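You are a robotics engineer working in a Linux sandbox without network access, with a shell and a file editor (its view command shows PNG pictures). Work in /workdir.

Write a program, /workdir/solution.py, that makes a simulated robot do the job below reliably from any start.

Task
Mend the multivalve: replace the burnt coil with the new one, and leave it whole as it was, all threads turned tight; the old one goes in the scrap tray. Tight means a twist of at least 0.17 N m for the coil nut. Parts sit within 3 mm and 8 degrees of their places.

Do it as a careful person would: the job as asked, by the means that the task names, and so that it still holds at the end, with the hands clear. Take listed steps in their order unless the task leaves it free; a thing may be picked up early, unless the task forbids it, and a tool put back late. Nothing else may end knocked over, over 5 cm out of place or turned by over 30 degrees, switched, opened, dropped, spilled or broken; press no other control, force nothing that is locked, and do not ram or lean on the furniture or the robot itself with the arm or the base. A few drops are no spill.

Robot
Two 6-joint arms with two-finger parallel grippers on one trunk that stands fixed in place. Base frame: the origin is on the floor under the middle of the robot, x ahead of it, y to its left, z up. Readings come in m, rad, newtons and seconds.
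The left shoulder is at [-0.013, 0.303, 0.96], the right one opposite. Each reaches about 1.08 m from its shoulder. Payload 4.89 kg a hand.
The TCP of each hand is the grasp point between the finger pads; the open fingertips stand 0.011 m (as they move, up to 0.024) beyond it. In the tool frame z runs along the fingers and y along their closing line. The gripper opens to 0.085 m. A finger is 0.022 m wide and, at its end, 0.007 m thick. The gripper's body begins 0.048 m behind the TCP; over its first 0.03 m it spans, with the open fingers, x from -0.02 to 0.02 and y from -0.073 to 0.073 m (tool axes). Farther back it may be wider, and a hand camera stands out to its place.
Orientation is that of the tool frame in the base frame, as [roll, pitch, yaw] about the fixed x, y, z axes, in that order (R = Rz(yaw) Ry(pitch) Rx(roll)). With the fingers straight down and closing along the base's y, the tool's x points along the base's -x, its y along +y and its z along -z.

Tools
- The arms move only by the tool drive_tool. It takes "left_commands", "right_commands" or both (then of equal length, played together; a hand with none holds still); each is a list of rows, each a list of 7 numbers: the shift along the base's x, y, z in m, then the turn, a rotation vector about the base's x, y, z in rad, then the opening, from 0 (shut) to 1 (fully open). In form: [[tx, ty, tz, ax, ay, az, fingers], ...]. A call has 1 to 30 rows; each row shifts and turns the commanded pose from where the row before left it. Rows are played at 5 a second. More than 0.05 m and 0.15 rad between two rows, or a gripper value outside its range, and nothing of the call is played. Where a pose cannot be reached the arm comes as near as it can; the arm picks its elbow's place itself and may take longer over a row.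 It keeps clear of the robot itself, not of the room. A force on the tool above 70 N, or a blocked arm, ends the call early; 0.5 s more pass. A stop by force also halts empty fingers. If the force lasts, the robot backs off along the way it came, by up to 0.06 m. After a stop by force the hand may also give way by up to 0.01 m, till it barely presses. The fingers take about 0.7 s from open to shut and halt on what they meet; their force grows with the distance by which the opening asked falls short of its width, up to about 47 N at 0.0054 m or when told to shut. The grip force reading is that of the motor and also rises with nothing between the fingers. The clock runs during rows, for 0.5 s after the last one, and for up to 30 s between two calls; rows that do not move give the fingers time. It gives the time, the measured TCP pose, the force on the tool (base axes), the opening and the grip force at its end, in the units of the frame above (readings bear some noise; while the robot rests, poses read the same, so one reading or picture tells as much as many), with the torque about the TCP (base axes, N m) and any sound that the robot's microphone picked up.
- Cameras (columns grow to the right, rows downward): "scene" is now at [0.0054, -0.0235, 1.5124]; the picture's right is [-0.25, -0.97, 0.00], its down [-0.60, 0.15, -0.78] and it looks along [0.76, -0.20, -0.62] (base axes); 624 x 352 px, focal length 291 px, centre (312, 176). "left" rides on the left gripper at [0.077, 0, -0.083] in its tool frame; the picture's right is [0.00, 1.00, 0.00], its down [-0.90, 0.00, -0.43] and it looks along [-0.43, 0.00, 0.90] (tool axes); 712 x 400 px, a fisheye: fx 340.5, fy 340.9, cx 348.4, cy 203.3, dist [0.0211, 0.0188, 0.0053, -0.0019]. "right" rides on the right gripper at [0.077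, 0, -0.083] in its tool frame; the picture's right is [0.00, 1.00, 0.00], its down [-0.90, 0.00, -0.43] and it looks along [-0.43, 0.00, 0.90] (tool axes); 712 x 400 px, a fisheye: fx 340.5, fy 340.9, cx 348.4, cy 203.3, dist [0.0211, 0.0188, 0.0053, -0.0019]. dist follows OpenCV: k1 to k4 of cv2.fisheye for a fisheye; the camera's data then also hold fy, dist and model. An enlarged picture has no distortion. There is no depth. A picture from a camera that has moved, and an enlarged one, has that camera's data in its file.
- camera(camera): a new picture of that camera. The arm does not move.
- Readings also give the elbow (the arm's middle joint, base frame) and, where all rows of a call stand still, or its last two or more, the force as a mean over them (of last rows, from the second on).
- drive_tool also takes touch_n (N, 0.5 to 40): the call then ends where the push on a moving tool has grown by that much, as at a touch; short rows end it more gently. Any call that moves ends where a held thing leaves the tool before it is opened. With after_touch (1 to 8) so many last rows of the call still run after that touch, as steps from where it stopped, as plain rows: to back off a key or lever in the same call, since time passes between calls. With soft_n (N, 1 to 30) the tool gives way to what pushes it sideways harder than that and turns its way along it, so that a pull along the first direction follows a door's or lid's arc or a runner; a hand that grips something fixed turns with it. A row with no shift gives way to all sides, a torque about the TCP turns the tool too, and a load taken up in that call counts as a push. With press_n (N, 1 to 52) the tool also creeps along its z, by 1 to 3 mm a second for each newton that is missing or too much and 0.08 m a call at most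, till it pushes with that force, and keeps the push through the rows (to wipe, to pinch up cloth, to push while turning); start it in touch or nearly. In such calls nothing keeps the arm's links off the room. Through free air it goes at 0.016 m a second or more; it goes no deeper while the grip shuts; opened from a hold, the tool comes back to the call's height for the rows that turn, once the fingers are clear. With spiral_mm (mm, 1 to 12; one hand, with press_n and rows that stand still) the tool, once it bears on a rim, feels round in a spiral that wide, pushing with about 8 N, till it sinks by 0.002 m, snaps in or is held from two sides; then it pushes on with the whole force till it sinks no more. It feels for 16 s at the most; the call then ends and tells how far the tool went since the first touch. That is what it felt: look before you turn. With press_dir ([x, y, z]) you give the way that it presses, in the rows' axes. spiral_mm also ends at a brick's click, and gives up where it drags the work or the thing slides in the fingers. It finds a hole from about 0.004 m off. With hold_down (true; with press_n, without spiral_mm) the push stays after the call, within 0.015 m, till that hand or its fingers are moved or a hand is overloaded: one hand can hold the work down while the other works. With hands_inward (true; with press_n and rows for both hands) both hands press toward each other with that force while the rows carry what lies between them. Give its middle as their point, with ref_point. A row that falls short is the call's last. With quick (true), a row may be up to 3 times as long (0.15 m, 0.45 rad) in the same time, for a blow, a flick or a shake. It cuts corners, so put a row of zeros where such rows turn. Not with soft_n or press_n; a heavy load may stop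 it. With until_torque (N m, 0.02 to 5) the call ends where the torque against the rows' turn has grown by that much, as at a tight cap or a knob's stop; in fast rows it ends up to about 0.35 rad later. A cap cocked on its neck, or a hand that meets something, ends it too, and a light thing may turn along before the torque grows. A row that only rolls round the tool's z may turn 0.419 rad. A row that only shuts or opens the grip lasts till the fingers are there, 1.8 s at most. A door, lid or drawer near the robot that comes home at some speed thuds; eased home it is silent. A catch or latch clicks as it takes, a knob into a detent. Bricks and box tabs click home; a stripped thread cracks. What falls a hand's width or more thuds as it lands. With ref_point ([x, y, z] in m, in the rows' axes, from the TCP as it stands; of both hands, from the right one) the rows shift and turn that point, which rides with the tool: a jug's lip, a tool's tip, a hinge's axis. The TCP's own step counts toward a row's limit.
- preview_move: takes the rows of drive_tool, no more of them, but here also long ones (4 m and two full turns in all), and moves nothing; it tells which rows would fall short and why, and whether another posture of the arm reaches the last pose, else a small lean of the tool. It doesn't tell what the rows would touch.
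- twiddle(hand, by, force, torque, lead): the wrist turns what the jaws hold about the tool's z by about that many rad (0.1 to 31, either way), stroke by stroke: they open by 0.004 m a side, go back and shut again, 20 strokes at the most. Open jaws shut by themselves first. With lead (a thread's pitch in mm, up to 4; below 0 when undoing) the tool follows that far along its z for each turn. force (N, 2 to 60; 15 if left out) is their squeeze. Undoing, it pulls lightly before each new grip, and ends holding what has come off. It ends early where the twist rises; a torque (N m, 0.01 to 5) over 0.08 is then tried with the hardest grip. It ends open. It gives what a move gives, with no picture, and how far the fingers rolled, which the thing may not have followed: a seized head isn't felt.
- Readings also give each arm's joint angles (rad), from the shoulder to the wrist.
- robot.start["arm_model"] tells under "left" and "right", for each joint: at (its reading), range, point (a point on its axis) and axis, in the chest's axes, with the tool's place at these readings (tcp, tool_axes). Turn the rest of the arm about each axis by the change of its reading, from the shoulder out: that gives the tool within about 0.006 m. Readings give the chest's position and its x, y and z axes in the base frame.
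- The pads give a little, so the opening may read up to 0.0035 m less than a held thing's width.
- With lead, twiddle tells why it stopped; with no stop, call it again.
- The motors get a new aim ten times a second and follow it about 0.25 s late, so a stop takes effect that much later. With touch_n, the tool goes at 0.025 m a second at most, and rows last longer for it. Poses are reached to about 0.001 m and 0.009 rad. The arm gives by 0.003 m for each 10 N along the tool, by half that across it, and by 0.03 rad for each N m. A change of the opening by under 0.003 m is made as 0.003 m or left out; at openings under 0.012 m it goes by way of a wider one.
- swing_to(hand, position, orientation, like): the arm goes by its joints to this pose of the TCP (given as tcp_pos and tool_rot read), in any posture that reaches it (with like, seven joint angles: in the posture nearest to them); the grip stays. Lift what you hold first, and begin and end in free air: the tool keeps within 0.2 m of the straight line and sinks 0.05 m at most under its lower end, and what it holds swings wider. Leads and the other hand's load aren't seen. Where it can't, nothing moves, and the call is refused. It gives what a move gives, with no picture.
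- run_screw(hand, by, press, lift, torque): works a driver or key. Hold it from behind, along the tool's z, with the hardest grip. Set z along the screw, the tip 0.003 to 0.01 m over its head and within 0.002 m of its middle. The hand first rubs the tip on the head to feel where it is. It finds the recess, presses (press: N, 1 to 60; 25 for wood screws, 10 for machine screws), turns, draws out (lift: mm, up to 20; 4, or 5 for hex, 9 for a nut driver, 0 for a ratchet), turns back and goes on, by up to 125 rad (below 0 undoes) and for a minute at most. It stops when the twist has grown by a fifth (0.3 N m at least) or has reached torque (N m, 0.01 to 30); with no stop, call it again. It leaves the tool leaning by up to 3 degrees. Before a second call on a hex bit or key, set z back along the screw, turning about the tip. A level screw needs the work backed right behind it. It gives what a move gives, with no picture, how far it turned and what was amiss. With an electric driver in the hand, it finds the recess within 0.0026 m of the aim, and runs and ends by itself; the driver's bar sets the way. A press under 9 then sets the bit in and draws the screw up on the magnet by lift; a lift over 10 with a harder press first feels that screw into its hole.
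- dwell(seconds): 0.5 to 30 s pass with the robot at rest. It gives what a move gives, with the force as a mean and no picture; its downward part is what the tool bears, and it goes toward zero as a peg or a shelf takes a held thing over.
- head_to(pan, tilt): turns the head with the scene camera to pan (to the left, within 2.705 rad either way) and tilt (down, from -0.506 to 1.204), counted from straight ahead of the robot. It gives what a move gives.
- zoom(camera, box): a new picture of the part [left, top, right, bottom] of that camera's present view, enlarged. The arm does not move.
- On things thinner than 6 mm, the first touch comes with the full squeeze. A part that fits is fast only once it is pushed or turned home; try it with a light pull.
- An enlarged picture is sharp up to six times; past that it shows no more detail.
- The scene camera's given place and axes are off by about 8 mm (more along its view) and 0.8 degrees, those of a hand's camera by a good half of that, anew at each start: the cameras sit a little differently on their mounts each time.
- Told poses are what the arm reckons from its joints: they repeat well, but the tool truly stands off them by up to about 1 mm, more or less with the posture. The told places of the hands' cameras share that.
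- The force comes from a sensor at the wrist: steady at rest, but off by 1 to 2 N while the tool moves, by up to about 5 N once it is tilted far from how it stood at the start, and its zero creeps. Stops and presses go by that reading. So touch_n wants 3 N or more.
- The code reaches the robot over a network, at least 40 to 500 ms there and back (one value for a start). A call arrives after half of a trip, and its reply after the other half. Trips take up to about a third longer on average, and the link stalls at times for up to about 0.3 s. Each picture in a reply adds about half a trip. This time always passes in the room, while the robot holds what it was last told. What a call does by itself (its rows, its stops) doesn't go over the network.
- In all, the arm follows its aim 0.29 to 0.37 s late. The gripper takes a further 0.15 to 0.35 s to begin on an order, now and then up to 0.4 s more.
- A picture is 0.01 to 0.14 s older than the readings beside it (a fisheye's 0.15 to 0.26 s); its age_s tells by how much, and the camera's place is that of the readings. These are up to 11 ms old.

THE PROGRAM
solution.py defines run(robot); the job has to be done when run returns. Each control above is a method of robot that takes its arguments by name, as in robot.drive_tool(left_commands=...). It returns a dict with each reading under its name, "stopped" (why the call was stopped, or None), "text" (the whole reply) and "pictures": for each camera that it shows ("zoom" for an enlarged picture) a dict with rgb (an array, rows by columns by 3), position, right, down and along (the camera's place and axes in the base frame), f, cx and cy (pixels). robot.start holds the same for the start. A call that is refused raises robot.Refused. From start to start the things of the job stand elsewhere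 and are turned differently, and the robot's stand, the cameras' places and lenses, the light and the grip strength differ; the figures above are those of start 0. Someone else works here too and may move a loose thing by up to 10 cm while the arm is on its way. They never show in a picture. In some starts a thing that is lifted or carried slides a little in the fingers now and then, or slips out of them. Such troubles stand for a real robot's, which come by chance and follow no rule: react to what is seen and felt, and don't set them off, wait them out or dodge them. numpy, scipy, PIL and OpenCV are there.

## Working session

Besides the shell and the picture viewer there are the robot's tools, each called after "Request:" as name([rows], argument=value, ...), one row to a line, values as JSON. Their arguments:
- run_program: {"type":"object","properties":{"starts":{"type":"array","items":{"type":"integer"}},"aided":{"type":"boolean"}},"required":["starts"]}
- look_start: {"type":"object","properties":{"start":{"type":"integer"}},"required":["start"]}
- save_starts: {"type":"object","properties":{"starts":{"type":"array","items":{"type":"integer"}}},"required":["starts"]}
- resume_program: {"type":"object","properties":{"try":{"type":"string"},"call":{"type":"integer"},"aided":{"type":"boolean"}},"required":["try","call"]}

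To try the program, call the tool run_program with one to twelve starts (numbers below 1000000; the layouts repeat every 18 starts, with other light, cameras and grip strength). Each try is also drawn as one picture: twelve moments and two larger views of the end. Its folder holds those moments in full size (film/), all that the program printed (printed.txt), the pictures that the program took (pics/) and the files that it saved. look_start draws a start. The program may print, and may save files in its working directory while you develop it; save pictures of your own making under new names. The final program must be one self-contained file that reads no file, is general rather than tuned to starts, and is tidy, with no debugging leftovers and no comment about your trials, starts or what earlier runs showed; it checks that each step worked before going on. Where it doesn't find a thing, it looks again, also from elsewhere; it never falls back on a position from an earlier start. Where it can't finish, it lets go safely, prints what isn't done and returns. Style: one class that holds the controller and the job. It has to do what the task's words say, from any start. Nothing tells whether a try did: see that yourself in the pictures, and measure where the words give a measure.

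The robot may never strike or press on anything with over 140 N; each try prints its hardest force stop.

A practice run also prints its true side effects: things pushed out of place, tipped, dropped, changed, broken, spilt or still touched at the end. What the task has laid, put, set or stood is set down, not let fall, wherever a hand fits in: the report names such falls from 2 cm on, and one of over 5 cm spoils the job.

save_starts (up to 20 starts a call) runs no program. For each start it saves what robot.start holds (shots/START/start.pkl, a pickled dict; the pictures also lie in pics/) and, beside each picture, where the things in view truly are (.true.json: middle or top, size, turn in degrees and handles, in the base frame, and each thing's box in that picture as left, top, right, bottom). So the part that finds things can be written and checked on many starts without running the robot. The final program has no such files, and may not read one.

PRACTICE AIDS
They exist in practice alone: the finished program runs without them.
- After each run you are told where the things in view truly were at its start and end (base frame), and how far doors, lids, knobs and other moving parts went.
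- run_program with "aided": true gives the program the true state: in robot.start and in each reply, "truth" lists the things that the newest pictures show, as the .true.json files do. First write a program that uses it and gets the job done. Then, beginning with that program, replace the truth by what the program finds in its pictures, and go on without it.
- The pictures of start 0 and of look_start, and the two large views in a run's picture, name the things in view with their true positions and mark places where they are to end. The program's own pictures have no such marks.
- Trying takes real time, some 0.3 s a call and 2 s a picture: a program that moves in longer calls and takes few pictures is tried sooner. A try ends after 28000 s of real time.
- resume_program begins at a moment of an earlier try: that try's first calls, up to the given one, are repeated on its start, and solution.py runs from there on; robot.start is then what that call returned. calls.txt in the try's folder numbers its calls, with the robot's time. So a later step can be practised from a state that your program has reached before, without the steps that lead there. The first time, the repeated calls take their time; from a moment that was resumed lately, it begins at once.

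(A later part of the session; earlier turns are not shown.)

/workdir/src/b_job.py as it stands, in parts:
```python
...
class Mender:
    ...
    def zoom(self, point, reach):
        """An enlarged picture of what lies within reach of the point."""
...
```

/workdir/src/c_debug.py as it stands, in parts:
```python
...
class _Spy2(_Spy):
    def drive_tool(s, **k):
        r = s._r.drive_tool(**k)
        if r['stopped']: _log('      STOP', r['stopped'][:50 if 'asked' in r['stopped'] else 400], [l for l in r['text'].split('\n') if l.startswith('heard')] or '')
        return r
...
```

```bash
cd /workdir && sed -n 520,900p solution.py
```

```text
        rays = np.array([seen - eye for seen, eye, _ in sightings])
        lens = np.array([self.eye()[key] for key in LENS_AXES]) @ self.axes
        x = least_squares(residuals, np.r_[np.zeros(6), sightings[-1][0]], x_scale=.001).x
        if np.max(np.linalg.norm(misses(x), axis=1) / np.linalg.norm(rays, axis=1)) > .02:
            raise Retry('the views of the knob disagree')
        self.mount = x[:6]
        return x[6:]

    def map_desk(self, pictures):
        """Maps what stands round the valve and finds the scrap tray and the new coil there."""
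        self.grid = plane(self.valve, .6, CELL)
        self.heights = np.min([height_bounds(cam, self.grid) for cam in pictures], 0)
        if inside(self.heights == 0).max() < .03:
            raise Retry('no bare desk is in sight')
        self.off_desk = before_desk(self.grid, self.heights == 0)
        self.heights[self.off_desk] = 0
        self.heights[(apart(self.grid, self.valve) < .11) & (self.heights > 0)] = .012
        self.tray = fit_tray(pictures, self.valve + TRAY_RIM * UP, .36)
        if self.tray.score < .22:
            self.find_tray(.36)
        area = plane(self.valve + COIL.hang * UP, .45, .002)
        coils = [pose for cam in pictures for pose in rough_poses(cam, COIL, area, [0], [UP], True)]
        self.places[COIL] = max(coils + [Pose(.3, self.valve, UP)], key=lambda pose: pose.score)
        if self.places[COIL].score < .38:
            self.search(COIL)
        coil = self.places[COIL].middle
        self.heights = np.minimum(self.heights, height_bounds(next(self.lookouts(coil)), self.grid))
        self.heights[(apart(self.grid, coil) < .035) & (self.heights < .12)] = 0

    def find_post(self):
        """Finds the nut in the open housing, then measures its place from right above."""
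        for _ in range(2):
            self.travel(self.home(NUT).middle + (self.HOVER + .02) * UP, self.heading(self.post))
            nut = self.sight(NUT, self.home(NUT)) or self.search(NUT, self.home(NUT).middle)
            self.post = nut.middle * FLAT + self.valve * UP
        self.places.update({part: self.home(part) for part in (NUT, COLLAR, BURNT)})

    def park(self, part):
        """Stands the part upright on free desk, by several grasps if it has to be turned over."""
        for _ in range(5):
            self.pick(part)
            if self.set_down(*self.free_spots()).axis[2] > .95:
                return
        raise Retry('it does not stand upright')

    def scrap(self):
        self.pick(BURNT)
        self.find_tray(.16)
        self.set_down((self.tray.middle - (TRAY_RIM - TRAY_FLOOR) * UP)[None], np.zeros(1))
        if not self.in_tray(BURNT):
            raise Retry('it is not inside the tray')

    def check_scrap(self):
        if self.held or not self.in_tray(BURNT):
            self.scrap()

    def in_tray(self, part):
        self.find_tray(.16)
        middle = (self.sight(part, self.places[part], depth=.01) or self.search(part)).middle
        return self.past_rim(middle) < -.008 and middle[2] < self.tray.middle[2]

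    def fit(self, part):
        """Puts the part back on the valve and checks that it sits there."""
        self.pick(part)
        if not self.holds_upright():
            self.park(part)
            self.pick(part)
        home = self.home(part).middle
        heading = self.heading(self.post)
        unturned = np.clip(wrap(-self.spins[part] - heading), -self.SWING, self.SWING)
        wound = {NUT: self.SWING, COIL: 0}.get(part, unturned)
        self.carry(home + (.128 - part.seat) * UP, heading + wound)
        if not self.holds_upright():
            raise Retry('it has tilted in the fingers')
        drop = self.carried().middle[2] - home[2] - (.007 if part == NUT else 0)
        short = self.lower(drop, 5, slow=drop)
        if short > .004:
            before = self.tcp[2]
            self.drive(np.zeros((3, 6)), press_n=8, spiral_mm=3)
            short = self.lower(short - before + self.tcp[2], 8, slow=drop)
        if abs(short) > .004:
            self.move(self.tcp + (drop - short) * UP, pace=.005)
            raise Retry('it did not go home')
        if part == NUT:
            self.move(self.tcp - .0015 * UP)
            self.turn(-2 * self.SWING, .13, PITCH, ref_point=list((self.post - self.tcp) * FLAT))
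        if part == LID:
            self.press_home()
        seen = self.release()
        if apart(seen.middle, home) > .002 or seen.axis[2] < np.cos(.1):
            raise Retry('it sits askew')
        if seen.middle[2] - home[2] > {NUT: .008, LID: .001}.get(part, .002):
            raise Retry('it sits too high')

    def note_label(self):
        self.label = self.look_round(BURNT)

    def match_label(self):
        """Turns the new coil on the post until its label faces the way the burnt one's did."""
        if self.held or not self.on_valve(COIL):
            self.fit(COIL)
        for _ in range(3):
            angle, likeness = turn_between(self.label, self.look_round(COIL))
            if likeness < .3:
                break
            if abs(angle) < .08:
                return
            self.grasp(COIL, self.heading(self.post) - angle / 2, 0.)
            self.turn(angle, .13, ref_point=list((self.post - self.tcp) * FLAT))
            self.release()
        print('The label of the new coil may not face the way the old one did.')

    def press_home(self):
        for force in (15, 27, 39, 50):
            self.drive(np.zeros((8, 6)), press_n=force)
            if any(sound in self.readings['text'] for sound in ('snap', 'click')):
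                break
        self.drive(np.zeros((5, 6)), press_n=2)

    def unscrew(self):
        """Undoes the nut stroke by stroke until a light pull lifts it; ends holding it."""
        for _ in range(14):
            self.regrip_nut(-self.SWING)
            self.turn(2 * self.SWING, .3, PITCH)
            nut = self.carried()
            if not self.move(self.tcp + .005 * UP, pace=.001, touch_n=4):
                return
            self.let_go(nut)
        raise RuntimeError('the nut does not come off')

    def tighten(self):
        """Runs the nut down with a light grip, then turns it to the torque with a firm one."""
        self.approach(NUT)
        for _ in range(14):
            self.regrip_nut(self.SWING, firm=False)
            tight = self.turn(.5 - 2 * self.SWING, .2, PITCH, until_torque=.13) and self.torque_up()
            self.let_go(self.carried())
            if tight:
                break
        else:
            raise RuntimeError('the nut does not get tight')
        self.approach(NUT)
        if self.places[NUT].middle[2] - self.home(NUT).middle[2] > .002:
            self.fit(NUT)
            raise Retry('the nut had jammed above its seat')

    def torque_up(self):
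        """Turns the held nut on in small steps; tells whether its twist has become enough."""
        self.open_to(0)
        peak = 0
        for _ in range(20):
            self.drive([[0, 0, 0, 0, 0, -.04]] + 4 * [np.zeros(6)])
            twist = self.reading('moment')[2]
            if twist > TIGHT or twist < peak - .1 and peak > .22:
                return True
            peak = max(peak, twist)
        return False

    def regrip_nut(self, wound, firm=True):
        """Winds the open hand round the nut on its post and grips it."""
        yaw = self.heading(self.post) + wound
        self.turn(yaw - self.attitude[0], .4)
        nut = self.sight(NUT, self.places[NUT], span=.004, tilt=0) or self.places[NUT]
        self.places[NUT] = nut._replace(middle=self.post * FLAT + nut.middle * UP)
        self.grasp(NUT, yaw, 0., 0 if firm else 2 * NUT.radius - .004)

    def put_down(self):
        if self.held:
            self.set_down(*self.free_spots())

    def withdraw(self):
        """Takes the hand up and away, first lowering whatever it still holds onto what is below."""
        if self.held:
            self.lower(self.tcp[2] - self.valve[2], 4)
            self.let_go(self.carried())
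        self.move(self.tcp + .03 * UP, pace=.008)
        clear = self.tcp * FLAT + max(self.tcp[2], self.shoulder(self.hand)[2] + .12) * UP
        self.move(self.within_reach(clear, *self.attitude))

    # ---- Taking and putting ----

    def home(self, part):
        axis = self.valve if part == LID else self.post
        return Pose(1, axis + (part.seat + part.hang) * UP, UP)

    def on_valve(self, part):
        pose, home = self.places[part], self.home(part)
        return apart(pose.middle, home.middle) < .005 and pose.middle[2] > home.middle[2] - .005

    def pick(self, part):
        """Takes the part from wherever it is, unless it is in the hand already."""
        if self.held:
            return self.check_load()
        yaw, lean = self.approach(part)
        fitted = self.on_valve(part)
        if fitted and part == NUT:
            self.unscrew()
        else:
            self.grasp(part, yaw, lean)
        self.move(self.tcp + .025 * UP, pace=.0025 if fitted else .005)
        middle = self.carried().middle
        underside = middle[2] - part.hang - self.valve[2]
        if apart(middle, self.post) < part.foot and underside < .13:
            self.move(self.tcp + (.13 - underside) * UP, pace=.008)

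    def approach(self, part):
        """Brings the open hand over the part and sees that it is there; returns yaw and lean."""
        for _ in range(5):
            expected = self.places[part]
            yaw, lean = self.plan_grasp(part)
            hover = self.grasp_point(part, yaw, lean) + self.HOVER * UP
            self.travel(hover, yaw, lean)
            self.open_to(2 * part.radius + .016)
            seen = self.places[part] = self.sight(part, expected, tilt=.04) or self.search(part)
            shift = np.linalg.norm(seen.middle - expected.middle)
            if shift < .01 and seen.axis @ expected.axis > .995:
                if np.linalg.norm(self.tcp - hover) > .01:
                    self.travel(hover, yaw, lean)
                return yaw, lean
        raise Retry(f'no steady view of the {part.name}')

    def plan_grasp(self, part):
        """The yaw and lean that are in reach, keep clear of things and let the part be stood up."""
        _, middle, axis = self.places[part]
        heading = self.heading(middle)
        if self.on_valve(part) and (abs(axis[2]) > .9 or part == NUT):
            return heading, 0.
        if apart(axis, 0) < .15:
            turns, axis = wrap(np.arange(32) * np.pi / 16), np.sign(axis[2]) * UP
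        else:
            step = np.pi / 2 if abs(axis[2]) < .3 and part != LID else np.pi
            turns = wrap(np.arctan2(axis[1], axis[0]) - heading + np.arange(0, 6, step))
            axis = unit(axis * FLAT) if abs(axis[2]) < .08 else axis
        yaw, lean = (a.ravel() for a in np.meshgrid(heading + turns, np.arange(-10, 7) * np.pi / 32))
        final, quarters = stance(axis @ tool_axes(yaw, lean))
        regrasps = quarters + (quarters + np.abs(final) > .15)
        unturned = wrap(yaw - self.spins.get(part, 0) - self.heading(self.post))
        cost = 2 * np.abs(lean) + .3 * np.abs(yaw - heading) + 2 * (np.abs(unturned) > self.SWING)
        cost += (30 if part == LID else .5) * np.abs(final) + 5 * regrasps * (part != BURNT)
        for bad_yaw, bad_lean in self.failed:
            cost += 20 * np.exp(-(wrap(yaw - bad_yaw, np.pi) / .5)**2 - ((lean - bad_lean) / .4)**2)
        tcp = self.grasp_point(part, yaw, lean)
        cost += self.fouling(part, tcp, tool_axes(yaw, lean))
        best = self.best_pose(tcp, yaw, lean, cost, part)
        return yaw[best], lean[best]

    def grasp_point(self, part, yaw, lean):
        """The TCP that gets the part's middle well between the pads, but keeps their corners off
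        what it rests on, both now and when it is set down."""
        def overhang(lean, room):
            lean = np.asarray(lean)[..., None]
            corner = up * np.cos(lean) - across * np.sin(lean) + .011 * np.abs(np.sin(lean))
            return np.maximum(corner - np.asarray(room)[..., None], 0)

        _, middle, axis = self.places[part]
        axes, (across, up) = tool_axes(yaw, lean), HOLDS
        final, quarters = stance(axis @ axes)
        cost = .2 * np.abs(across) - up + 10 * overhang(lean, breadth(part, axis[2]) / 2 - .0015)
        best = np.argmin(cost + 2 * overhang(final, breadth(part, 1 - quarters % 2) / 2 + .002), -1)
        return middle - across[best, None] * axes[..., 0] - (TIPS - up[best, None]) * axes[..., 2]

    def grasp(self, part, yaw, lean, opening=0.):
        _, middle, axis = self.places[part]
        point = self.grasp_point(part, yaw, lean)
        width = breadth(part, round(axis @ level(yaw + np.pi / 2)))
        self.failed.append((yaw, lean))
        self.open_to(width + .012)
        self.go(point * FLAT + self.tcp * UP, yaw, lean)
        if not self.move(point, pace=.004, touch_n=5):
            self.go(point, yaw, lean)
        elif self.tcp[2] > point[2] + part.height / 4:
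            self.move(point + self.HOVER * UP, pace=.01)
            raise Retry(f'the hand met something above the {part.name}')
        self.open_to(opening)
        self.width = self.reading('grip_width')
        if abs(self.width - width) > .0035:
            self.open_to(max(width, self.width) + .012)
            self.move(point + self.HOVER * UP, pace=.01)
            raise Retry(f'the fingers missed the {part.name}')
        self.failed.clear()
        self.spins[part] = self.spins.get(part, 0) - yaw
        self.held = part
        self.load = Pose(1, (middle - self.tcp) @ self.axes * (1, 0, 1), axis @ self.axes)

    def carried(self):
        """The held part's pose in the base frame."""
        return Pose(1, self.tcp + self.axes @ self.load.middle, self.axes @ self.load.axis)

    def holds_upright(self):
        return self.load.axis[2] < -np.cos(.13)

    def check_load(self):
        """Sees how the held part lies in the fingers now."""
        seen = self.sight(self.held, self.carried(), span=.012, depth=.012, tilt=.05)
        if seen:
            self.load = Pose(seen.score, (seen.middle - self.tcp) @ self.axes, seen.axis @ self.axes)

    def carry(self, middle, yaw):
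        """Brings the held part to this place, set square, allowing for any slide on the way."""
        before, lean = self.load, stance(self.load.axis)[0]
        self.travel(middle + .008 * UP - tool_axes(yaw, lean) @ self.load.middle, yaw, lean)
        self.check_load()
        if abs(self.load.axis @ before.axis) < np.cos(.2):
            raise Retry('it has turned in the fingers')
        lean += wrap(stance(self.load.axis)[0] - lean, np.pi / 2)
        self.go(middle - tool_axes(yaw, lean) @ self.load.middle, yaw, lean)

    def free_spots(self):
        """Places on bare desk for the held part, each with a cost: the best are roomy, near the
        valve, well back from the desk's edge and easy to take it from again."""
        part = self.held
        bare = (self.obstacles() == 0) & ~self.off_desk & (self.past_rim(self.grid) > 0)
        spots, room, edge = self.grid, inside(bare) - part.foot, inside(~self.off_desk)
        spots, room, edge = spots[::3, ::3], room[::3, ::3], edge[::3, ::3]
        cost = 6 * apart(spots, self.valve) + 2 * apart(spots, self.tcp)
        cost -= 40 * np.minimum(room, .045) + 8 * np.minimum(edge, .15)
        if part != COIL:
            from_coil = apart(spots, self.places[COIL].middle)
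            cost += 6 * np.maximum(0, 1 - from_coil / (.12 + 2 * part.foot))
        usable = (room > .008) & (apart(spots, self.valve) < .42)
        usable &= self.arm(spots + .13 * UP, tool_axes(self.heading(spots), 0))[1] > 0
        if not usable.any():
            raise RuntimeError(f'no room on the desk for the {part.name}')
        return spots[usable], cost[usable]

    def set_down(self, spots, cost):
        """Sets the held part on the best of these spots; returns how it is then seen to lie."""
        part, (lean, quarters) = self.held, stance(self.load.axis)
        turns = np.tile(np.arange(-6, 7) * .4, len(spots))
        middles = np.repeat(spots, 13, 0) + (part.radius if quarters == 1 else part.hang) * UP
        cost, yaw = np.repeat(cost, 13) + .3 * np.abs(turns), self.heading(middles) + turns
        if (quarters or lean) and part != BURNT:
            axis = tool_axes(yaw, lean) @ self.load.axis
            next_yaw = np.arctan2(axis[:, 1], axis[:, 0]) if quarters == 1 else yaw
            next_lean = LEANS[0] if quarters else 0
            next_point = middles - TIPS * tool_axes(next_yaw, next_lean)[..., 2]
            cost += np.minimum(self.pose_cost(next_point, next_yaw, next_lean), 50)
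        best = self.best_pose(middles - tool_axes(yaw, lean) @ self.load.middle, yaw, lean, cost)
        self.carry(middles[best] + .035 * UP, yaw[best])
        if abs(self.lower(.035, 4)) > .006:
            self.heights[apart(self.grid, middles[best]) < part.foot] += .02
            self.move(self.tcp + .035 * UP)
            raise Retry('the spot was not free')
        return self.release()

    def lower(self, drop, force, slow=.006):
        """Goes down to a touch expected after drop; returns how far short of that it came."""
        goal = self.tcp - drop * UP
        if drop <= slow or not self.move(goal + slow * UP, pace=.005, touch_n=force + 1):
            self.move(goal - .007 * UP, pace=.0015, touch_n=force)
        return self.tcp[2] - goal[2]

    def let_go(self, pose):
        part, self.held = self.held, None
        self.places[part] = pose
        self.spins[part] += self.attitude[0]
        self.open_to(self.width + .012)

    def release(self):
        """Lets the part go, rises and returns where it is then seen to be."""
        part = self.held
        self.let_go(self.carried())
        self.move(self.tcp + self.HOVER * UP, pace=.008)
        seen = self.sight(part, self.places[part], span=.012, tilt=.04) or self.search(part)
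        self.places[part] = seen
        return seen

    # ---- Seeing ----

    def eye(self):
        """The hand camera's data at the present pose, without a picture."""
        start, cam = self.robot.start, dict(self.robot.start['pictures'][self.hand])
        turn = self.axes @ Rotation.from_euler('xyz', start[self.hand + '_tool_rot']).as_matrix().T
        cam['position'] = self.tcp + turn @ (cam['position'] - np.array(start[self.hand + '_tcp_pos']))
        return dict(cam, tool=self.axes, **{key: turn @ cam[key] for key in LENS_AXES})

    def corrected(self, cam):
        turn = cam['tool'] @ Rotation.from_rotvec(self.mount[3:]).as_matrix() @ cam['tool'].T
        return dict(cam, position=cam['position'] + cam['tool'] @ self.mount[:3],
                    **{key: turn @ cam[key] for key in LENS_AXES})
```

```bash
cd /workdir && sed -n 900,1220p solution.py; cat src/c_debug.py
```

```text
                    **{key: turn @ cam[key] for key in LENS_AXES})

    def picture(self):
        cam = dict(self.robot.camera(camera=self.hand)['pictures'][self.hand], tool=self.axes)
        clear = past_fingers(self.corrected(cam), self.tcp, self.axes, self.reading('grip_width'))
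        return dict(cam, clear=clear)

    def zoom(self, point, reach):
        """An enlarged picture of what lies within reach of the point."""
        eye = self.corrected(self.eye())
        size = np.array(eye['rgb'].shape[1::-1])
        distance = np.linalg.norm(point - eye['position'])
        half = int(np.clip(eye['f'] * reach / distance, 60, size[1] / 2))
        u, v = (int(x) for x in np.clip(project(eye, point), half, size - half))
        reply = self.robot.zoom(camera=self.hand, box=[u - half, v - half, u + half, v + half])
        return self.corrected(dict(reply['pictures']['zoom'], tool=self.axes))

    def sight(self, part, guess, span=.025, depth=.005, tilt=.02, axes=None, least=.27):
        """The part's pose from a close look round the guess, or None if it is not there."""
        cam = self.zoom(guess.middle, span + 1.5 * part.radius)
        pose = fit_part(cam, part, guess.middle, span, depth, axes or [guess.axis], tilt)
        return pose if pose.score > least else None

    def look_round(self, part):
        """The lettering all round the coil that sits on the post."""
        middle, heading, views = self.home(part).middle, self.heading(self.post), []
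        self.travel(middle + (self.HOVER + .02) * UP, heading)
        for wound in np.radians([-135, -45, 45, 135]):
            self.turn(heading + wound - self.attitude[0], .4)
            cam = self.zoom(middle, 2 * part.radius)
            views.append(lettering(cam, fit_part(cam, part, middle, .004, .003, [UP], 0).middle))
        return sum(views)

    def look_over(self, centre, height, turn):
        """Points the hand down at the centre from this height; leaning or higher if room is short."""
        yaw = self.heading(centre) + turn
        far, lean = (a.ravel() for a in np.meshgrid(np.linspace(height, .33, 5), (0, -.25, .25, .5)))
        spot = centre * FLAT + self.valve * UP + .01 * level(yaw)
        tcp = self.within_reach(spot - far[:, None] * tool_axes(yaw, lean)[..., 2], yaw, lean)
        best = self.best_pose(tcp, yaw, lean, 10 * far + 2 * np.abs(lean))
        self.travel(tcp[best], yaw, lean[best])

    def lookouts(self, last):
        """Wide pictures from over the place where a thing last was, then from round the valve."""
        stands = [(last, .2, 0), (last, .2, 1.6), (last, .3, -1.6), (self.valve, .3, 0)]
        stands += [(self.valve + .2 * level(self.heading(self.valve) + side), .3, turn)
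                   for side, turn in ((1.6, -.8), (3.1, 2.5), (-1.6, .8))]
        for stand in stands:
            self.look_over(*stand)
            yield self.corrected(self.picture())

    def find_tray(self, reach):
        for cam in self.lookouts(self.tray.middle):
            tray = fit_tray([cam], self.tray.middle, reach)
            if tray.score > .29:
                self.tray = tray
                return
        raise RuntimeError('the scrap tray is nowhere to be seen')

    def search(self, part, last=None):
        """Looks for a part that is not where it was, until two views agree on how it lies."""
        last = self.places[part].middle if last is None else last
        for cam in self.lookouts(last):
            turn = np.copysign(1.1, self.heading(self.tcp) - self.attitude[0])
            for first in self.sightings(cam, part, last)[:2]:
                self.look_over(first.middle, first.middle[2] - self.valve[2] + .1, turn)
                second = self.sight(part, first, .012, .012, .08, least=.3)
                if second and self.could_rest(part, second, .008):
                    miss = np.cross(second.middle - first.middle, unit(first.middle - cam['position']))
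                    if np.linalg.norm(miss) < .005 and abs(second.axis @ first.axis) > .96:
                        self.places[part] = second
                        return second
        raise RuntimeError(f'the {part.name} is nowhere to be seen')

    def sightings(self, cam, part, last):
        """Takes close looks at the likely places in a wide picture; returns what may be the part."""
        found = []
        for guess in self.guesses(cam, part, last):
            depth = min(.01 + self.support(part, guess), .03)
            seen = self.sight(part, guess, .012, depth, .12, any_way(), .3)
            if seen and self.could_rest(part, seen, .014):
                found.append(seen)
                if seen.score > .42:
                    break
        return sorted(found, key=lambda pose: -pose.score)

    def guesses(self, cam, part, last):
        """The places worth a close look: lone spots on bare desk, then the best outlines."""
        area = plane(last * FLAT + (self.valve[2] + part.hang) * UP, .4, .002)
        lone = [pose for pose in specks(cam, part, area) if self.support(part, pose) == 0
                and not self.off_desk[apart(self.grid, pose.middle) < CELL].all()]
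        outlines = rough_poses(cam, part, area, (0, -.03, -.06, -.09), any_way()[::2], True)
        guesses, rays = [self.home(part)] if apart(last, self.valve) < .06 else [], []
        for guess in lone[:2] + outlines:
            ray = unit(guess.middle - cam['position'])
            if len(rays) < 7 and all(np.linalg.norm(ray - other) > .03 for other in rays) \
                    and colour_match(cam, part, guess) and self.could_rest(part, guess, .02):
                guesses.append(guess)
                rays.append(ray)
        return guesses

    def support(self, part, pose):
        """The height of the tallest thing that the part could lie on there."""
        return self.obstacles(part)[apart(self.grid, pose.middle) < part.foot].max(initial=0)

    def could_rest(self, part, pose, tolerance):
        """Whether the part would lie on something in this pose, and not in another part's place."""
        bottom = pose.middle[2] - self.valve[2] - breadth(part, pose.axis[2]) / 2
        highest = self.support(part, pose) + part.hang - part.height / 2
        taken = any(np.linalg.norm(pose.middle - there.middle) < .006
                    for other, there in self.places.items() if other != part)
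        return bool(-tolerance < bottom < highest + tolerance and not taken)

    # ---- Keeping clear ----

    def past_rim(self, points):
        """How far the points lie outside the tray, as seen from above."""
        sides = np.stack([self.tray.axis, np.cross(UP, self.tray.axis)], 1)
        return np.max(np.abs((points - self.tray.middle) @ sides) - TRAY_HALF, -1)

    def pillars(self, ignored):
        """The valve and the parts that are not in the hand, as upright cylinders: top and radius."""
        away = unit(self.valve - self.post)
        aside = np.cross(UP, away)
        pillars = [(self.valve + x * away + y * aside + z * UP, r) for x, y, z, r in VALVE]
        pillars += [(pose.middle + breadth(part, pose.axis[2]) / 2 * UP, part.foot)
                    for part, pose in self.places.items() if part not in (ignored, self.held)]
        return pillars + [(self.post + POST_TOP * UP, .007)]

    def obstacles(self, ignored=None):
        """The desk map with the valve, the tray and the parts put in where they are now."""
        heights = np.where(self.past_rim(self.grid) < 0, 0, self.heights)
        heights[np.abs(self.past_rim(self.grid)) < .003] = TRAY_RIM
        for top, radius in self.pillars(ignored):
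            under = apart(self.grid, top) < radius
            heights[under] = np.maximum(heights[under], top[2] - self.valve[2])
        return heights

    def fouling(self, part, tcp, axes):
        """For each grasp of the part, how badly the open fingers would meet its neighbours."""
        pads = np.array([(x, side * (part.radius + y), z) for x in (-.011, 0, .011) for side in (-1, 1)
                         for y in (.005, .013) for z in (TIPS, .01, -.01)])
        points = tcp[:, None] + pads @ axes.transpose(0, 2, 1)
        heights = points[..., 2]
        gaps = [np.maximum(apart(points, top) - r, heights - top[2]) for top, r in self.pillars(part)]
        gaps.append(np.maximum(np.abs(self.past_rim(points)) - .006, heights - self.tray.middle[2]))
        return 15 * np.clip(1 - np.min(gaps, (0, 2)) / .002, 0, 5)

    def clearances(self, ignored=None):
        """Level distances to the nearest thing, for each cm of height."""
        heights = self.obstacles(ignored)
        bulky = inside(heights >= TALL) > .012
        heights[inside(~bulky) < .012 + self.berth] = TALL
        solids = [heights > max(z - .008, 0) for z in np.arange(30) * .01]
        return np.array([inside(~solid) - inside(solid) for solid in solids])

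    def shoulder(self, hand):
        start = self.robot.start
        return np.add(start['chest position'], start['arm_model'][hand]['point'][0])

    def heading(self, point):
        """The heading of the arm's plane when its wrist is over the point."""
        offset = point - self.shoulder(self.hand)
        aside = np.arcsin(WRIST_ASIDE / np.maximum(apart(offset, 0), WRIST_ASIDE))
        return np.arctan2(offset[..., 1], offset[..., 0]) + (aside if self.hand == 'left' else -aside)

    def arm(self, tcp, axes):
        """Points along the wrist and the forearm's end, and the reach to spare, for tool poses."""
        wrist = tcp - WRIST_BEHIND * axes[..., 2]
        left = level(self.heading(wrist) + np.pi / 2)
        back = unit(np.cross(left, axes[..., 2]))
        bend = wrist + WRIST_LINK * back
        forearm = bend + WRIST_ASIDE * (left if self.hand == 'left' else -left)
        inward = self.shoulder(self.hand) - forearm
        wound_up = np.sum(back * axes[..., 0], -1) < np.cos(2.8)
        points = [bend, (bend + forearm) / 2, forearm, forearm + .1 * unit(inward)]
        return np.stack(points, -2), ARM_LENGTH - np.linalg.norm(inward, axis=-1) - wound_up

    def within_reach(self, positions, yaw, lean=0.):
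        """The positions, drawn toward the shoulder as far as the arm needs."""
        inward = .002 * unit((self.shoulder(self.hand) - positions) * FLAT)
        nearer = positions + np.multiply.outer(np.arange(200), inward)
        spare = self.arm(nearer, tool_axes(yaw, lean))[1]
        return positions + np.argmax(spare > 0, 0)[..., None] * inward

    def crowding(self, layers, tcp, yaw, lean):
        """For each tool pose, how badly the arm and its load come within 2 cm of things."""
        axes = tool_axes(yaw, lean)
        centres = [tcp[:, None] + HAND[:, :3] @ axes.transpose(0, 2, 1), self.arm(tcp, axes)[0]]
        radii = [HAND[:, 3], (.055, .06, .078, .07)]
        if self.held:
            disc = level(np.arange(12) * np.pi / 6) * np.resize([1, 1, .3], (12, 1))
            underside = (self.held.foot - .012) * disc + (.009 - self.held.hang) * UP
            centres.append((tcp + axes @ self.load.middle)[:, None] + underside)
            radii.append(np.full(12, .012))
        offsets, radii = np.hstack(centres) - self.grid[0, 0], np.hstack(radii)
        cells = np.clip(np.rint(offsets[..., :2] / CELL).astype(int), 0, len(self.grid) - 1)
        layer = np.clip(np.rint((offsets[..., 2] - .8 * radii) / .01).astype(int), 0, len(layers) - 1)
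        gaps = layers[layer, cells[..., 0], cells[..., 1]]
        gaps = np.where(radii > .015, np.minimum(gaps, offsets[..., 2]), gaps) - radii
        return np.sum(np.clip(1 - gaps / .02, 0, 3)**2 * np.where(radii > .015, 4, 1), 1)

    def pose_cost(self, tcp, yaw, lean, ignored=None):
        """What speaks against each tool pose, and against leaving it upward."""
        layers, axes = self.clearances(ignored), tool_axes(yaw, lean)
        return sum(self.crowding(layers, point, yaw, lean) + 500 * (self.arm(point, axes)[1] < 0)
                   for point in (tcp, tcp + self.HOVER * UP))

    def best_pose(self, tcp, yaw, lean, cost, ignored=None):
        cost = cost + self.pose_cost(tcp, yaw, lean, ignored)
        if cost.min() > 900:
            raise RuntimeError('the place is out of reach')
        return cost.argmin()

    # ---- Moving ----

    def reading(self, name):
        return np.array(self.readings[f'{self.hand}_{name}'])

    @property
    def tcp(self):
        return self.reading('tcp_pos')

    @property
    def axes(self):
        return Rotation.from_euler('xyz', self.reading('tool_rot')).as_matrix()

    @property
    def attitude(self):
        """The tool's yaw, counted the way the wrist is wound, and its lean."""
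        _, y, z = self.axes.T
        heading = self.heading(self.tcp - WRIST_BEHIND * z)
        yaw = heading + wrap(np.arctan2(-y[0], y[1]) - heading)
        return yaw, np.arctan2(z @ level(yaw), -z[2])

    def drive(self, rows, **options):
        """Plays the rows; tells whether a touch or torque that was asked for ended them."""
        stopped = None
        for first in range(0, len(rows), 30):
            commands = [[*map(float, row), self.opening] for row in rows[first:first + 30]]
            self.readings = self.robot.drive_tool(**{self.hand + '_commands': commands}, **options)
            stopped = self.readings['stopped']
            if stopped:
                break
        if stopped and self.held:
            self.readings = self.robot.dwell(seconds=.5)
        if self.held and self.reading('grip_width') < self.width - .005:
            part = self.held
            self.let_go(self.carried())
            self.search(part)
            raise Retry(f'the {part.name} slipped out of the fingers')
        if stopped and not options.keys() & {'touch_n', 'until_torque', 'press_n'}:
            raise Retry(stopped)
        return bool(stopped)

    def open_to(self, width):
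        if abs(width / .085 - self.opening) > .03:
            self.opening = min(float(width / .085), 1.)
            self.drive(np.zeros((2, 6)))

    def move(self, position, yaw=None, lean=0., pace=.025, **options):
        """A straight move at about pace per row; without yaw the orientation stays."""
        shift, start = position - self.tcp, np.array(self.attitude)
        change = np.zeros(2) if yaw is None else (yaw, lean) - start
        done = np.linspace(0, 1, int(np.linalg.norm(shift) / pace + np.linalg.norm(change) / .09) + 2)
        if not options:
            done = np.r_[done**2 * (3 - 2 * done), 1]
        points, attitudes = self.tcp + done[:, None] * shift, (start + done[:, None] * change).T
        if np.linalg.norm(change) > .1:
            points[1:] = self.within_reach(points, *attitudes)[1:]
        frames = tool_axes(*attitudes)
        if yaw is not None:
            frames[0] = self.axes
        turns = Rotation.from_matrix(frames[1:] @ frames[:-1].transpose(0, 2, 1)).as_rotvec()
        return self.drive(np.hstack([np.diff(points, axis=0), turns]), **options)

    def go(self, position, yaw, lean=0.):
        """A straight move through free air that makes sure of its end."""
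        for _ in range(2):
            turn = np.linalg.norm(self.axes - tool_axes(yaw, lean))
            if np.linalg.norm(position - self.tcp) > .0006 or turn > .015:
                self.move(position, yaw, lean)
        if np.linalg.norm(position - self.tcp) > .004:
            raise Retry('the arm fell short of a pose')

    def turn(self, angle, pace, pitch=0., **options):
        """Turns the tool about the vertical, following a right-hand thread of this pitch."""
        pace = pace if apart(self.axes[:, 2], 0) < .015 else min(pace, .13)
        count = int(abs(angle) / pace) + 1
        row = np.array([0, 0, pitch / (2 * np.pi), 0, 0, 1]) * angle / count
        return self.drive([row] * count + [np.zeros(6)], **options)

    def travel(self, position, yaw, lean=0.):
        """Goes up, across and down to the pose, as low as the things on the way allow."""
        layers, lowest = self.clearances(), max(self.tcp[2], position[2])
        line = np.linspace(self.tcp * FLAT, position * FLAT, 24)
        attitudes = np.linspace(self.attitude, (yaw, lean), 24).T
        length = apart(position, self.tcp) + np.ptp(attitudes, axis=1) @ (.1, .2)
        routes = [self.within_reach(line + height * UP, *attitudes)
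                  for height in np.arange(lowest, max(lowest, self.valve[2] + .34) + .01, .015)]
        costs = [length * self.crowding(layers, r, *attitudes).mean() + .02 * r[0, 2] for r in routes]
        route = routes[np.argmin(costs)]
        if np.linalg.norm(route[0] - self.tcp) > .005:
            self.move(route[0])
        self.move(route[-1], yaw, lean)
        if self.tcp[2] > position[2] + .005:
            if self.move(position, pace=.005, touch_n=8) or self.tcp[2] > position[2] + .005:
                self.failed.append((yaw, lean))
                self.berth += .015
                self.move(route[-1])
                raise Retry('the arm met something on its way down')
        self.go(position, yaw, lean)

    def stow(self, hand):
        """Takes an arm up and back, out of the other's way."""
        self.hand = hand
        self.move(self.shoulder(hand) + (.32, 0, .24), 0)


def run(robot):
    Mender(robot).run()


# ======== development logging ========
import pickle, time as _time
_NAMES = {'lid': 'housing lid', 'nut': 'coil nut', 'collar': 'sealing collar', 'new coil': 'coil', 'burnt coil': 'burnt coil'}
_LOG = open('log.txt', 'w')
_S = {'n': 0, 'truth': {}, 'cam': None}
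def _log(*a):
    print(*a, file=_LOG, flush=True)
def _f(v, k=1000, n=1):
    return '[' + ' '.join(('%.' + str(n) + 'f') % (x * k) for x in np.ravel(v)) + ']'
class _Spy:
    def __init__(s, r): s._r = r
    def __getattr__(s, name):
        a = getattr(s._r, name)
        if name not in ('zoom', 'camera'): return a
        def call(**k):
            r = a(**k)
            _S['truth'] = {t['name']: t for t in r.get('truth') or []}
            m = _S.get('m')
            for n, t in _S['truth'].items():
                if 'centre' not in t: continue
                old = _S.setdefault('all', {}).get(n)
                if old and np.linalg.norm(np.subtract(old['centre'], t['centre'])) > .004 and n not in _S.get('touched', ()):
                    _log('  MOVED', n, old['centre'], '->', t['centre'], 'tilt', t.get('tilt'))
                _S['all'][n] = t
            _S['touched'] = {_NAMES[m.held.name]} if m and m.held else set()
            return r
        return call
_fit_part = fit_part
def fit_part(cam, part, guess, span, depth, axes, tilt):
    t0 = _time.process_time()
    p = _fit_part(cam, part, guess, span, depth, axes, tilt)
    _S['n'] += 1
    t = _S['truth'].get(_NAMES.get(part.name)); err = ''
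    if t:
        c = np.array(t['centre']) + (.032 * UP if part == LID else 0)
        err = 'ERR ' + _f(p.middle - c) + ' tilt %s yaw %s' % (t['tilt'], t['yaw'])
    _log('    see#%d %s %.2f' % (_S['n'], part.name, p.score), _f(p.middle), 'd', _f(p.middle - guess), 'ax', _f(p.axis, 1, 3), err, '%.1fs' % (_time.process_time() - t0))
    d = {k: v for k, v in cam.items() if k != 'rgb'}
    d.update(jpg=cv2.imencode('.jpg', cam['rgb'][:, :, ::-1], [1, 96])[1], part=part.name, guess=guess, span=span, depth=depth, axes=axes, tilt=tilt, fit=tuple(p), truth=_S['truth'])
    pickle.dump(d, open('see%03d.pkl' % _S['n'], 'wb'))
    return p
_fit_tray = fit_tray
def fit_tray(cam, centre, reach):
    p = _fit_tray(cam, centre, reach); t = _S['truth'].get('scrap')
    _log('    tray %.2f' % p.score, _f(p.middle), 'ERR ' + _f((p.middle - t['top'])[:2]) if t else '')
    return p
_turn_between = turn_between
def turn_between(a, b):
    r = _turn_between(a, b); T = _S['all']; _S['nl'] = _S.get('nl', 0) + 1
    _log('  LABEL turn %.0f likeness %.2f' % (np.degrees(r[0]), r[1]), 'true %.0f' % wrap(T['multivalve']['yaw'] - T['coil']['yaw'], 360))
    pickle.dump((a, b), open('label%d.pkl' % _S['nl'], 'wb'))
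    return r
_picture = Mender.picture
def _picture2(self):
    cam = _picture(self)
    _S['n'] += 1
    d = {k: v for k, v in cam.items() if k not in ('rgb', 'clear')}
    d.update(jpg=cv2.imencode('.png', cam['rgb'][:, :, ::-1])[1], part='wide', truth=_S['truth'], tcp=self.tcp, width=self.reading('grip_width'))
    pickle.dump(d, open('see%03d.pkl' % _S['n'], 'wb'))
    _log('    wide#%d' % _S['n'])
    return cam
Mender.picture = _picture2
def _wrap(name):
    f = getattr(Mender, name)
    def g(self, *a, **k):
        _log('%s %s t=%.0f' % (name.upper(), ' '.join(x.name for x in a if isinstance(x, Part)), self.readings['time']))
        try:
            r = f(self, *a, **k)
        except Exception as e:
            _log('  !!', name, repr(e)); raise
        if name == 'calibrate': _log('  mount', _f(self.mount), 'knob', _f(r))
        if name == 'plan_grasp': _log('  yaw-heading %.2f lean %.2f' % (r[0] - self.heading(self.places[a[0]].middle), r[1]))
        if name == 'lower': _log('  short %.1f' % (r * 1e3))
        if name == 'survey': pickle.dump({k: (v if k not in ('places', 'tray') else (tuple(v) if k == 'tray' else {p.name: tuple(q) for p, q in v.items()})) for k, v in vars(self).items() if k in ('valve', 'post', 'grid', 'heights', 'hand', 'mount', 'places', 'tray')}, open('map.pkl', 'wb'))
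        return r
    setattr(Mender, name, g)
for _n in ('survey', 'calibrate', 'find_post', 'park', 'scrap', 'fit', 'unscrew', 'tighten', 'torque_up', 'plan_grasp', 'grasp', 'lower', 'release', 'search', 'withdraw', 'press_home', 'match_label', 'note_label'):
    _wrap(_n)
_drive = Mender.drive
def _drive2(self, rows, **o):
    _S['m'] = self
    if self.held: _S.setdefault('touched', set()).add(_NAMES[self.held.name])
    try:
        return _drive(self, rows, **o)
    finally:
        heard = [l for l in self.readings['text'].split('\n') if l.startswith('heard')]
        _log('      %.1f n%d' % (self.readings['time'], len(rows)), _f(np.sum(rows, 0)[:3]), 'at', _f(self.tcp), _f(self.attitude, 1, 3), 'F', _f(self.reading('contact_force'), 1), 'Mz %.2f' % self.reading('moment')[2], 'w %.1f g %.0f' % (self.reading('grip_width') * 1e3, self.reading('grasp_force')), {k: v for k, v in o.items() if k != 'ref_point'} or '', *heard)
Mender.drive = _drive2
class _Spy2(_Spy):
    def drive_tool(s, **k):
        r = s._r.drive_tool(**k)
        if r['stopped']: _log('      STOP', r['stopped'][:50 if 'asked' in r['stopped'] else 400], [l for l in r['text'].split('\n') if l.startswith('heard')] or '')
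        return r
def run(robot):
    Mender(_Spy2(robot)).run()
```

```bash
cd /workdir && sed -n 335,362p runs/028_start119/calls.txt | cut -c1-220; ls runs | tail -20; ls runs/028_start119; ls dev/e*.py; cat dev/e9.py | head -60
```

```text
335 665.7 s drive_tool
336 671.8 s drive_tool
337 672.9 s dwell
338 674.3 s drive_tool
339 676.1 s drive_tool
340 677.9 s drive_tool
341 679.7 s drive_tool
342 681.5 s drive_tool
343 683.2 s drive_tool
344 685.0 s drive_tool
345 686.8 s drive_tool
346 688.7 s drive_tool
347 690.5 s drive_tool
348 692.3 s drive_tool
349 694.1 s drive_tool
350 695.9 s drive_tool
351 697.3 s drive_tool
352 703.3 s drive_tool
353 704.5 s drive_tool
354 705.6 s drive_tool
355 707.2 s drive_tool
356 707.3 s zoom
357 710.8 s drive_tool
358 713.4 s drive_tool
359 714.6 s drive_tool
360 715.8 s drive_tool
361 717.3 s drive_tool
362 717.4 s zoom
026_start52
027_start13
027_start2
027_start3
027_start52
027_start7
028_start108
028_start109
028_start110
028_start111
028_start112
028_start113
028_start114
028_start115
028_start116
028_start117
028_start118
028_start119
029_start119
030_start115
calls.txt
film
film.png
pics
printed.txt
solution.py
dev/e1.py
dev/e2.py
dev/e3.py
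dev/e4.py
dev/e5.py
dev/e6.py
dev/e7.py
dev/e8.py
dev/e9.py
def run(robot):
    T={t['name']:t for t in robot.start['truth']}
    lid=np.array(T['housing lid']['centre']); h='left' if lid[1]>0 else 'right'; b=B(robot,h); b.g=1
    o=B(robot,'right' if h=='left' else 'left'); o.g=1
    sg=1 if h=='left' else -1
    o.go([0.38,-0.42*sg,1.2],step=0.045); o.show('idle'); b.last=o.last
    K=lid+[0,0,0.04]
    u=K-[0.06,0.42*sg,0]; u[2]=0; u/=np.linalg.norm(u); v=np.array([-u[1],u[0],0]); psi=np.arctan2(u[1],u[0])
    up=np.array([0,0,1.])
    views=[(K-0.16*u+0.17*up+0.08*v,0,1),(K-0.13*u+0.17*up-0.10*v,0,1),(K-0.03*u+0.09*up-0.06*v,-0.8,1),(K+0.05*up,-1.7,1),(K+0.05*up,0,0),(K+0.05*up,1.7,1),(K+0.10*up,1.7,0),(K-0.03*u+0.08*up+0.06*v,0,1)]
    mount=None
    for i,(p,a,wide) in enumerate(views):
        b.go(p,down(psi+a),step=0.045); b.grip(1,1); b.show('view%d'%i)
        b.cam('w%d'%i)
        d=np.linalg.norm(K-b.pic['position'])
        b.zoom_at(K-[0,0,0.008],max(60,int(340*0.035/d)),'z%d'%i)
    C=np.array(T['coil']['centre'])
    w=C-[0.06,0.42*sg,0]; w[2]=0; dd=np.linalg.norm(w); w/=dd
    p=C-max(0,dd-0.85)*w; p[2]=lid[2]+0.1
    b.go(p,down(np.arctan2(w[1],w[0])),step=0.045); b.grip(1,1); b.show('coil')
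    b.cam('w8'); b.zoom_at(C,60,'z8')
```

```bash
cd /workdir && cat > solution.py <<'EOF'
import numpy as np
from scipy.spatial.transform import Rotation
def run(robot):
    s = robot.start
    h = 'left' if s['left_grip_width'] < .04 else 'right'
    def drive(rows, g, **o):
        return robot.drive_tool(**{h + '_commands': [list(map(float, r)) + [g] for r in rows]}, **o)
    def show(tag, r, look=True):
        t = ''
        if look:
            z = robot.zoom(camera=h, box=[290, 140, 410, 260])
            t = [x for x in z['truth'] if x['name'] == 'coil nut']
            t = (t[0]['yaw'], t[0]['centre']) if t else ''
        print(tag, 'hand %.1f' % np.degrees(r[h + '_tool_rot'][2]), 'M', r[h + '_moment'], 'w %.1f' % (1e3 * r[h + '_grip_width']), 'g', r[h + '_grasp_force'], t, [l for l in r['text'].split('\n') if l.startswith('heard')] or '')
    Z = np.zeros(6)
    show('start', s)
    r = drive([Z, Z], 0.); show('shut', r)
    for i in range(22):
        r = drive([[0, 0, 0, 0, 0, -.04]] + 4 * [Z], 0.); show('s%d' % i, r)
    r = robot.dwell(seconds=3); show('dwell', r)
    r = drive([Z, Z], .45); show('open', r)
    z = robot.zoom(camera=h, box=[290, 140, 410, 260])
    print([x for x in z['truth'] if x['name'] == 'coil nut'])
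EOF
```

```text
(no output)
```

Request:
resume_program(try="028_start119", call=337, aided=true)

```text
start 119: the program ran to its end; ended at 723 s after 52 calls; force stops 0; side effects: none; picture: runs/031_start119/film.png
truly, at the start (base frame, m): coil middle [0.886, 0.262, 0.766], turned -129.0 degrees; sealing collar middle [0.702, 0.38, 0.854], turned -48.0 degrees; coil nut middle [0.702, 0.38, 0.864], turned -48.0 degrees; housing lid middle [0.713, 0.367, 0.854], turned -48.0 degrees; burnt coil middle [0.702, 0.38, 0.834], turned -48.0 degrees; scrap top [0.654, 0.569, 0.755], turned -45.0 degrees; next turn key middle [0.415, 0.613, 0.778], slid to -0.0 (shut 0.0, open 0.003); back turn key middle [0.384, 0.647, 0.778], slid to -0.0 (shut 0.0, open 0.003); turn call box middle [0.403, 0.626, 0.763], turned -48.0 degrees; duster middle [0.537, 0.445, 0.763], its own corners [[0.535, 0.511, 0.754], [0.525, 0.507, 0.76], [0.507, 0.51, 0.761], [0.532, 0.512, 0.772]], 29% lying open; bulb kit box middle [0.538, 0.76, 0.786], turned -43.0 degrees; coin middle [0.28, 0.753, 0.757], turned -138.0 degrees; coin middle [0.295, 0.778, 0.757], turned -138.0 degrees; coin middle [0.251, 0.759, 0.757], turned -138.0 degrees; oil filter box middle [0.444, 0.85, 0.801], turned -54.0 degrees
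truly, at the end (base frame, m): coil middle [0.702, 0.379, 0.834], turned -50.0 degrees; sealing collar middle [0.702, 0.379, 0.854], turned -52.0 degrees; coil nut middle [0.702, 0.38, 0.864], turned 110.0 degrees; housing lid middle [0.819, 0.517, 0.791], turned -38.0 degrees; burnt coil middle [0.654, 0.568, 0.77], turned -31.0 degrees; scrap top [0.654, 0.569, 0.755], turned -45.0 degrees; multivalve middle [0.713, 0.367, 0.808], turned -48.0 degrees; duster middle [0.537, 0.445, 0.763], its own corners [[0.535, 0.511, 0.754], [0.525, 0.507, 0.76], [0.507, 0.51, 0.761], [0.532, 0.512, 0.772]], 29% lying open; scrap tray middle [0.654, 0.569, 0.764], turned -45.0 degrees; leaflet middle [1.032, 0.585, 0.884], turned -50.0 degrees; next turn key middle [0.415, 0.613, 0.778], slid to -0.0 (shut 0.0, open 0.003); turn call box middle [0.403, 0.626, 0.763], turned -48.0 degrees; bulb kit box middle [0.538, 0.76, 0.786], turned -43.0 degrees; back turn key middle [0.384, 0.647, 0.778], slid to -0.0 (shut 0.0, open 0.003)
truly, parts that move: next turn key slides from 0 (shut) to 3 (open) mm: -0 at the start, -0 to -0 on the way, -0 at the end; back turn key slides from 0 (shut) to 3 (open) mm: -0 at the start, -0 to -0 on the way, -0 at the end; till cash key slides from 0 (shut) to 3 (open) mm: -0 at the start, -0 to -0 on the way, -0 at the end; till total key slides from 0 (shut) to 3 (open) mm: -0 at the start, -0 to -0 on the way, -0 at the end; till void key slides from 0 (shut) to 3 (open) mm: -0 at the start, -0 to -0 on the way, -0 at the end; till no sale key slides from 0 (shut) to 3 (open) mm: -0 at the start, -0 to -0 on the way, -0 at the end
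start hand 87.5 M [-0.01, 0.11, 0.01] w 24.4 g 17.4 (121.0, [0.702, 0.38, 0.864]) 
shut hand 87.6 M [0.06, 0.08, 0.05] w 24.4 g 35.0 (121.0, [0.702, 0.38, 0.864]) 
s0 hand 85.4 M [0.01, -0.14, 0.16] w 24.4 g 35.6 (118.0, [0.702, 0.38, 0.864]) 
s1 hand 83.2 M [-0.06, -0.17, 0.21] w 24.4 g 35.1 (116.0, [0.702, 0.38, 0.864]) 
s2 hand 81.0 M [0.03, 0.14, 0.3] w 24.4 g 35.4 (114.0, [0.702, 0.38, 0.864]) 
s3 hand 78.8 M [-0.04, -0.09, 0.3] w 24.4 g 36.0 (114.0, [0.702, 0.38, 0.864]) 
s4 hand 76.5 M [0.16, 0.11, 0.25] w 24.8 g 36.3 (113.0, [0.702, 0.38, 0.864]) 
s5 hand 74.2 M [0.08, 0.2, 0.25] w 24.8 g 36.9 (113.0, [0.702, 0.38, 0.864]) 
s6 hand 71.9 M [0.04, 0.18, 0.25] w 24.8 g 36.6 (112.0, [0.702, 0.38, 0.864]) 
s7 hand 69.4 M [0.08, -0.07, 0.16] w 24.8 g 36.6 (112.0, [0.702, 0.38, 0.864]) 
s8 hand 67.1 M [0.06, 0.17, 0.14] w 24.8 g 36.6 (112.0, [0.702, 0.38, 0.864]) 
s9 hand 64.7 M [0.08, 0.17, 0.16] w 24.8 g 37.0 (112.0, [0.702, 0.38, 0.864]) 
s10 hand 62.6 M [0.09, -0.06, 0.09] w 24.8 g 36.9 (112.0, [0.702, 0.38, 0.864]) 
s11 hand 60.1 M [0.06, 0.13, 0.12] w 24.8 g 37.1 (112.0, [0.702, 0.38, 0.864]) 
s12 hand 57.8 M [0.09, 0.01, 0.07] w 24.8 g 36.2 (112.0, [0.702, 0.38, 0.864]) 
s13 hand 55.5 M [0.06, 0.14, 0.04] w 24.4 g 36.0 (112.0, [0.702, 0.38, 0.864]) 
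s14 hand 53.1 M [0.13, 0.16, 0.0] w 24.4 g 34.9 (112.0, [0.702, 0.38, 0.864]) 
s15 hand 50.8 M [0.01, 0.02, -0.01] w 24.0 g 33.9 (112.0, [0.702, 0.38, 0.864]) 
s16 hand 48.5 M [0.09, 0.18, -0.11] w 23.6 g 33.6 (112.0, [0.702, 0.38, 0.864]) 
s17 hand 46.4 M [0.08, -0.05, -0.05] w 23.2 g 32.4 (112.0, [0.702, 0.38, 0.864]) 
s18 hand 44.3 M [0.01, 0.08, 0.19] w 23.2 g 31.5 (112.0, [0.702, 0.38, 0.864]) 
s19 hand 42.1 M [0.18, 0.12, 0.32] w 23.2 g 31.9 (111.0, [0.702, 0.38, 0.864]) 
s20 hand 40.0 M [-0.15, 0.0, 0.38] w 23.6 g 32.3 (111.0, [0.702, 0.38, 0.864]) 
s21 hand 37.7 M [-0.01, 0.1, 0.34] w 23.6 g 33.5 (110.0, [0.702, 0.38, 0.864]) 
dwell hand 37.5 M [0.03, 0.09, 0.12] w 23.6 g 33.3 (110.0, [0.702, 0.38, 0.864]) 
open hand 37.0 M [0.03, 0.06, 0.01] w 38.8 g 0.1 (110.0, [0.702, 0.38, 0.864]) 
[{'name': 'coil nut', 'centre': [0.702, 0.38, 0.864], 'size': [0.025, 0.025, 0.012], 'yaw': 110.0, 'tilt': 0, 'foot_top_z': [0.858, 0.87]}]
```

```bash
cd /workdir && python3 - <<'EOF'
s = open('solution.py').read()
s = s.replace("""    for i in range(22):
        r = drive([[0, 0, 0, 0, 0, -.04]] + 4 * [Z], 0.); show('s%d' % i, r)
""", """    for k in range(4):
        T = []
        for i in range(10):
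            r = drive([[0, 0, 0, 0, 0, -.04]] + 4 * [Z], 0.); T.append((r[h + '_moment'][2], round(1e3 * r[h + '_grip_width'], 1)))
            if 'heard' in r['text']: print([l for l in r['text'].split('\\n') if l.startswith('heard')])
        print(T); show('k%d' % k, r)
    for k in range(5):
        T = []
        for i in range(10):
            r = drive([[0, 0, 0, 0, 0, -.04]] + 4 * [Z], 0.); T.append((r[h + '_moment'][2], round(1e3 * r[h + '_grip_width'], 1)))
            if 'heard' in r['text']: print([l for l in r['text'].split('\\n') if l.startswith('heard')])
        print(T); show('k%d' % k, r)
    for k in range(8):
        T = []
        for i in range(4):
            r = drive([[0, 0, 0, 0, 0, .04]] + 4 * [Z], 0.); T.append((r[h + '_moment'][2], round(1e3 * r[h + '_grip_width'], 1)))
        print(T); show('back%d' % k, r)
""")
s = s.replace("    show('start', s)\n", "    show('start', s); print(s[h + '_joint angles'])\n")
open('solution.py', 'w').write(s)
EOF
```

```text
(no output)
```

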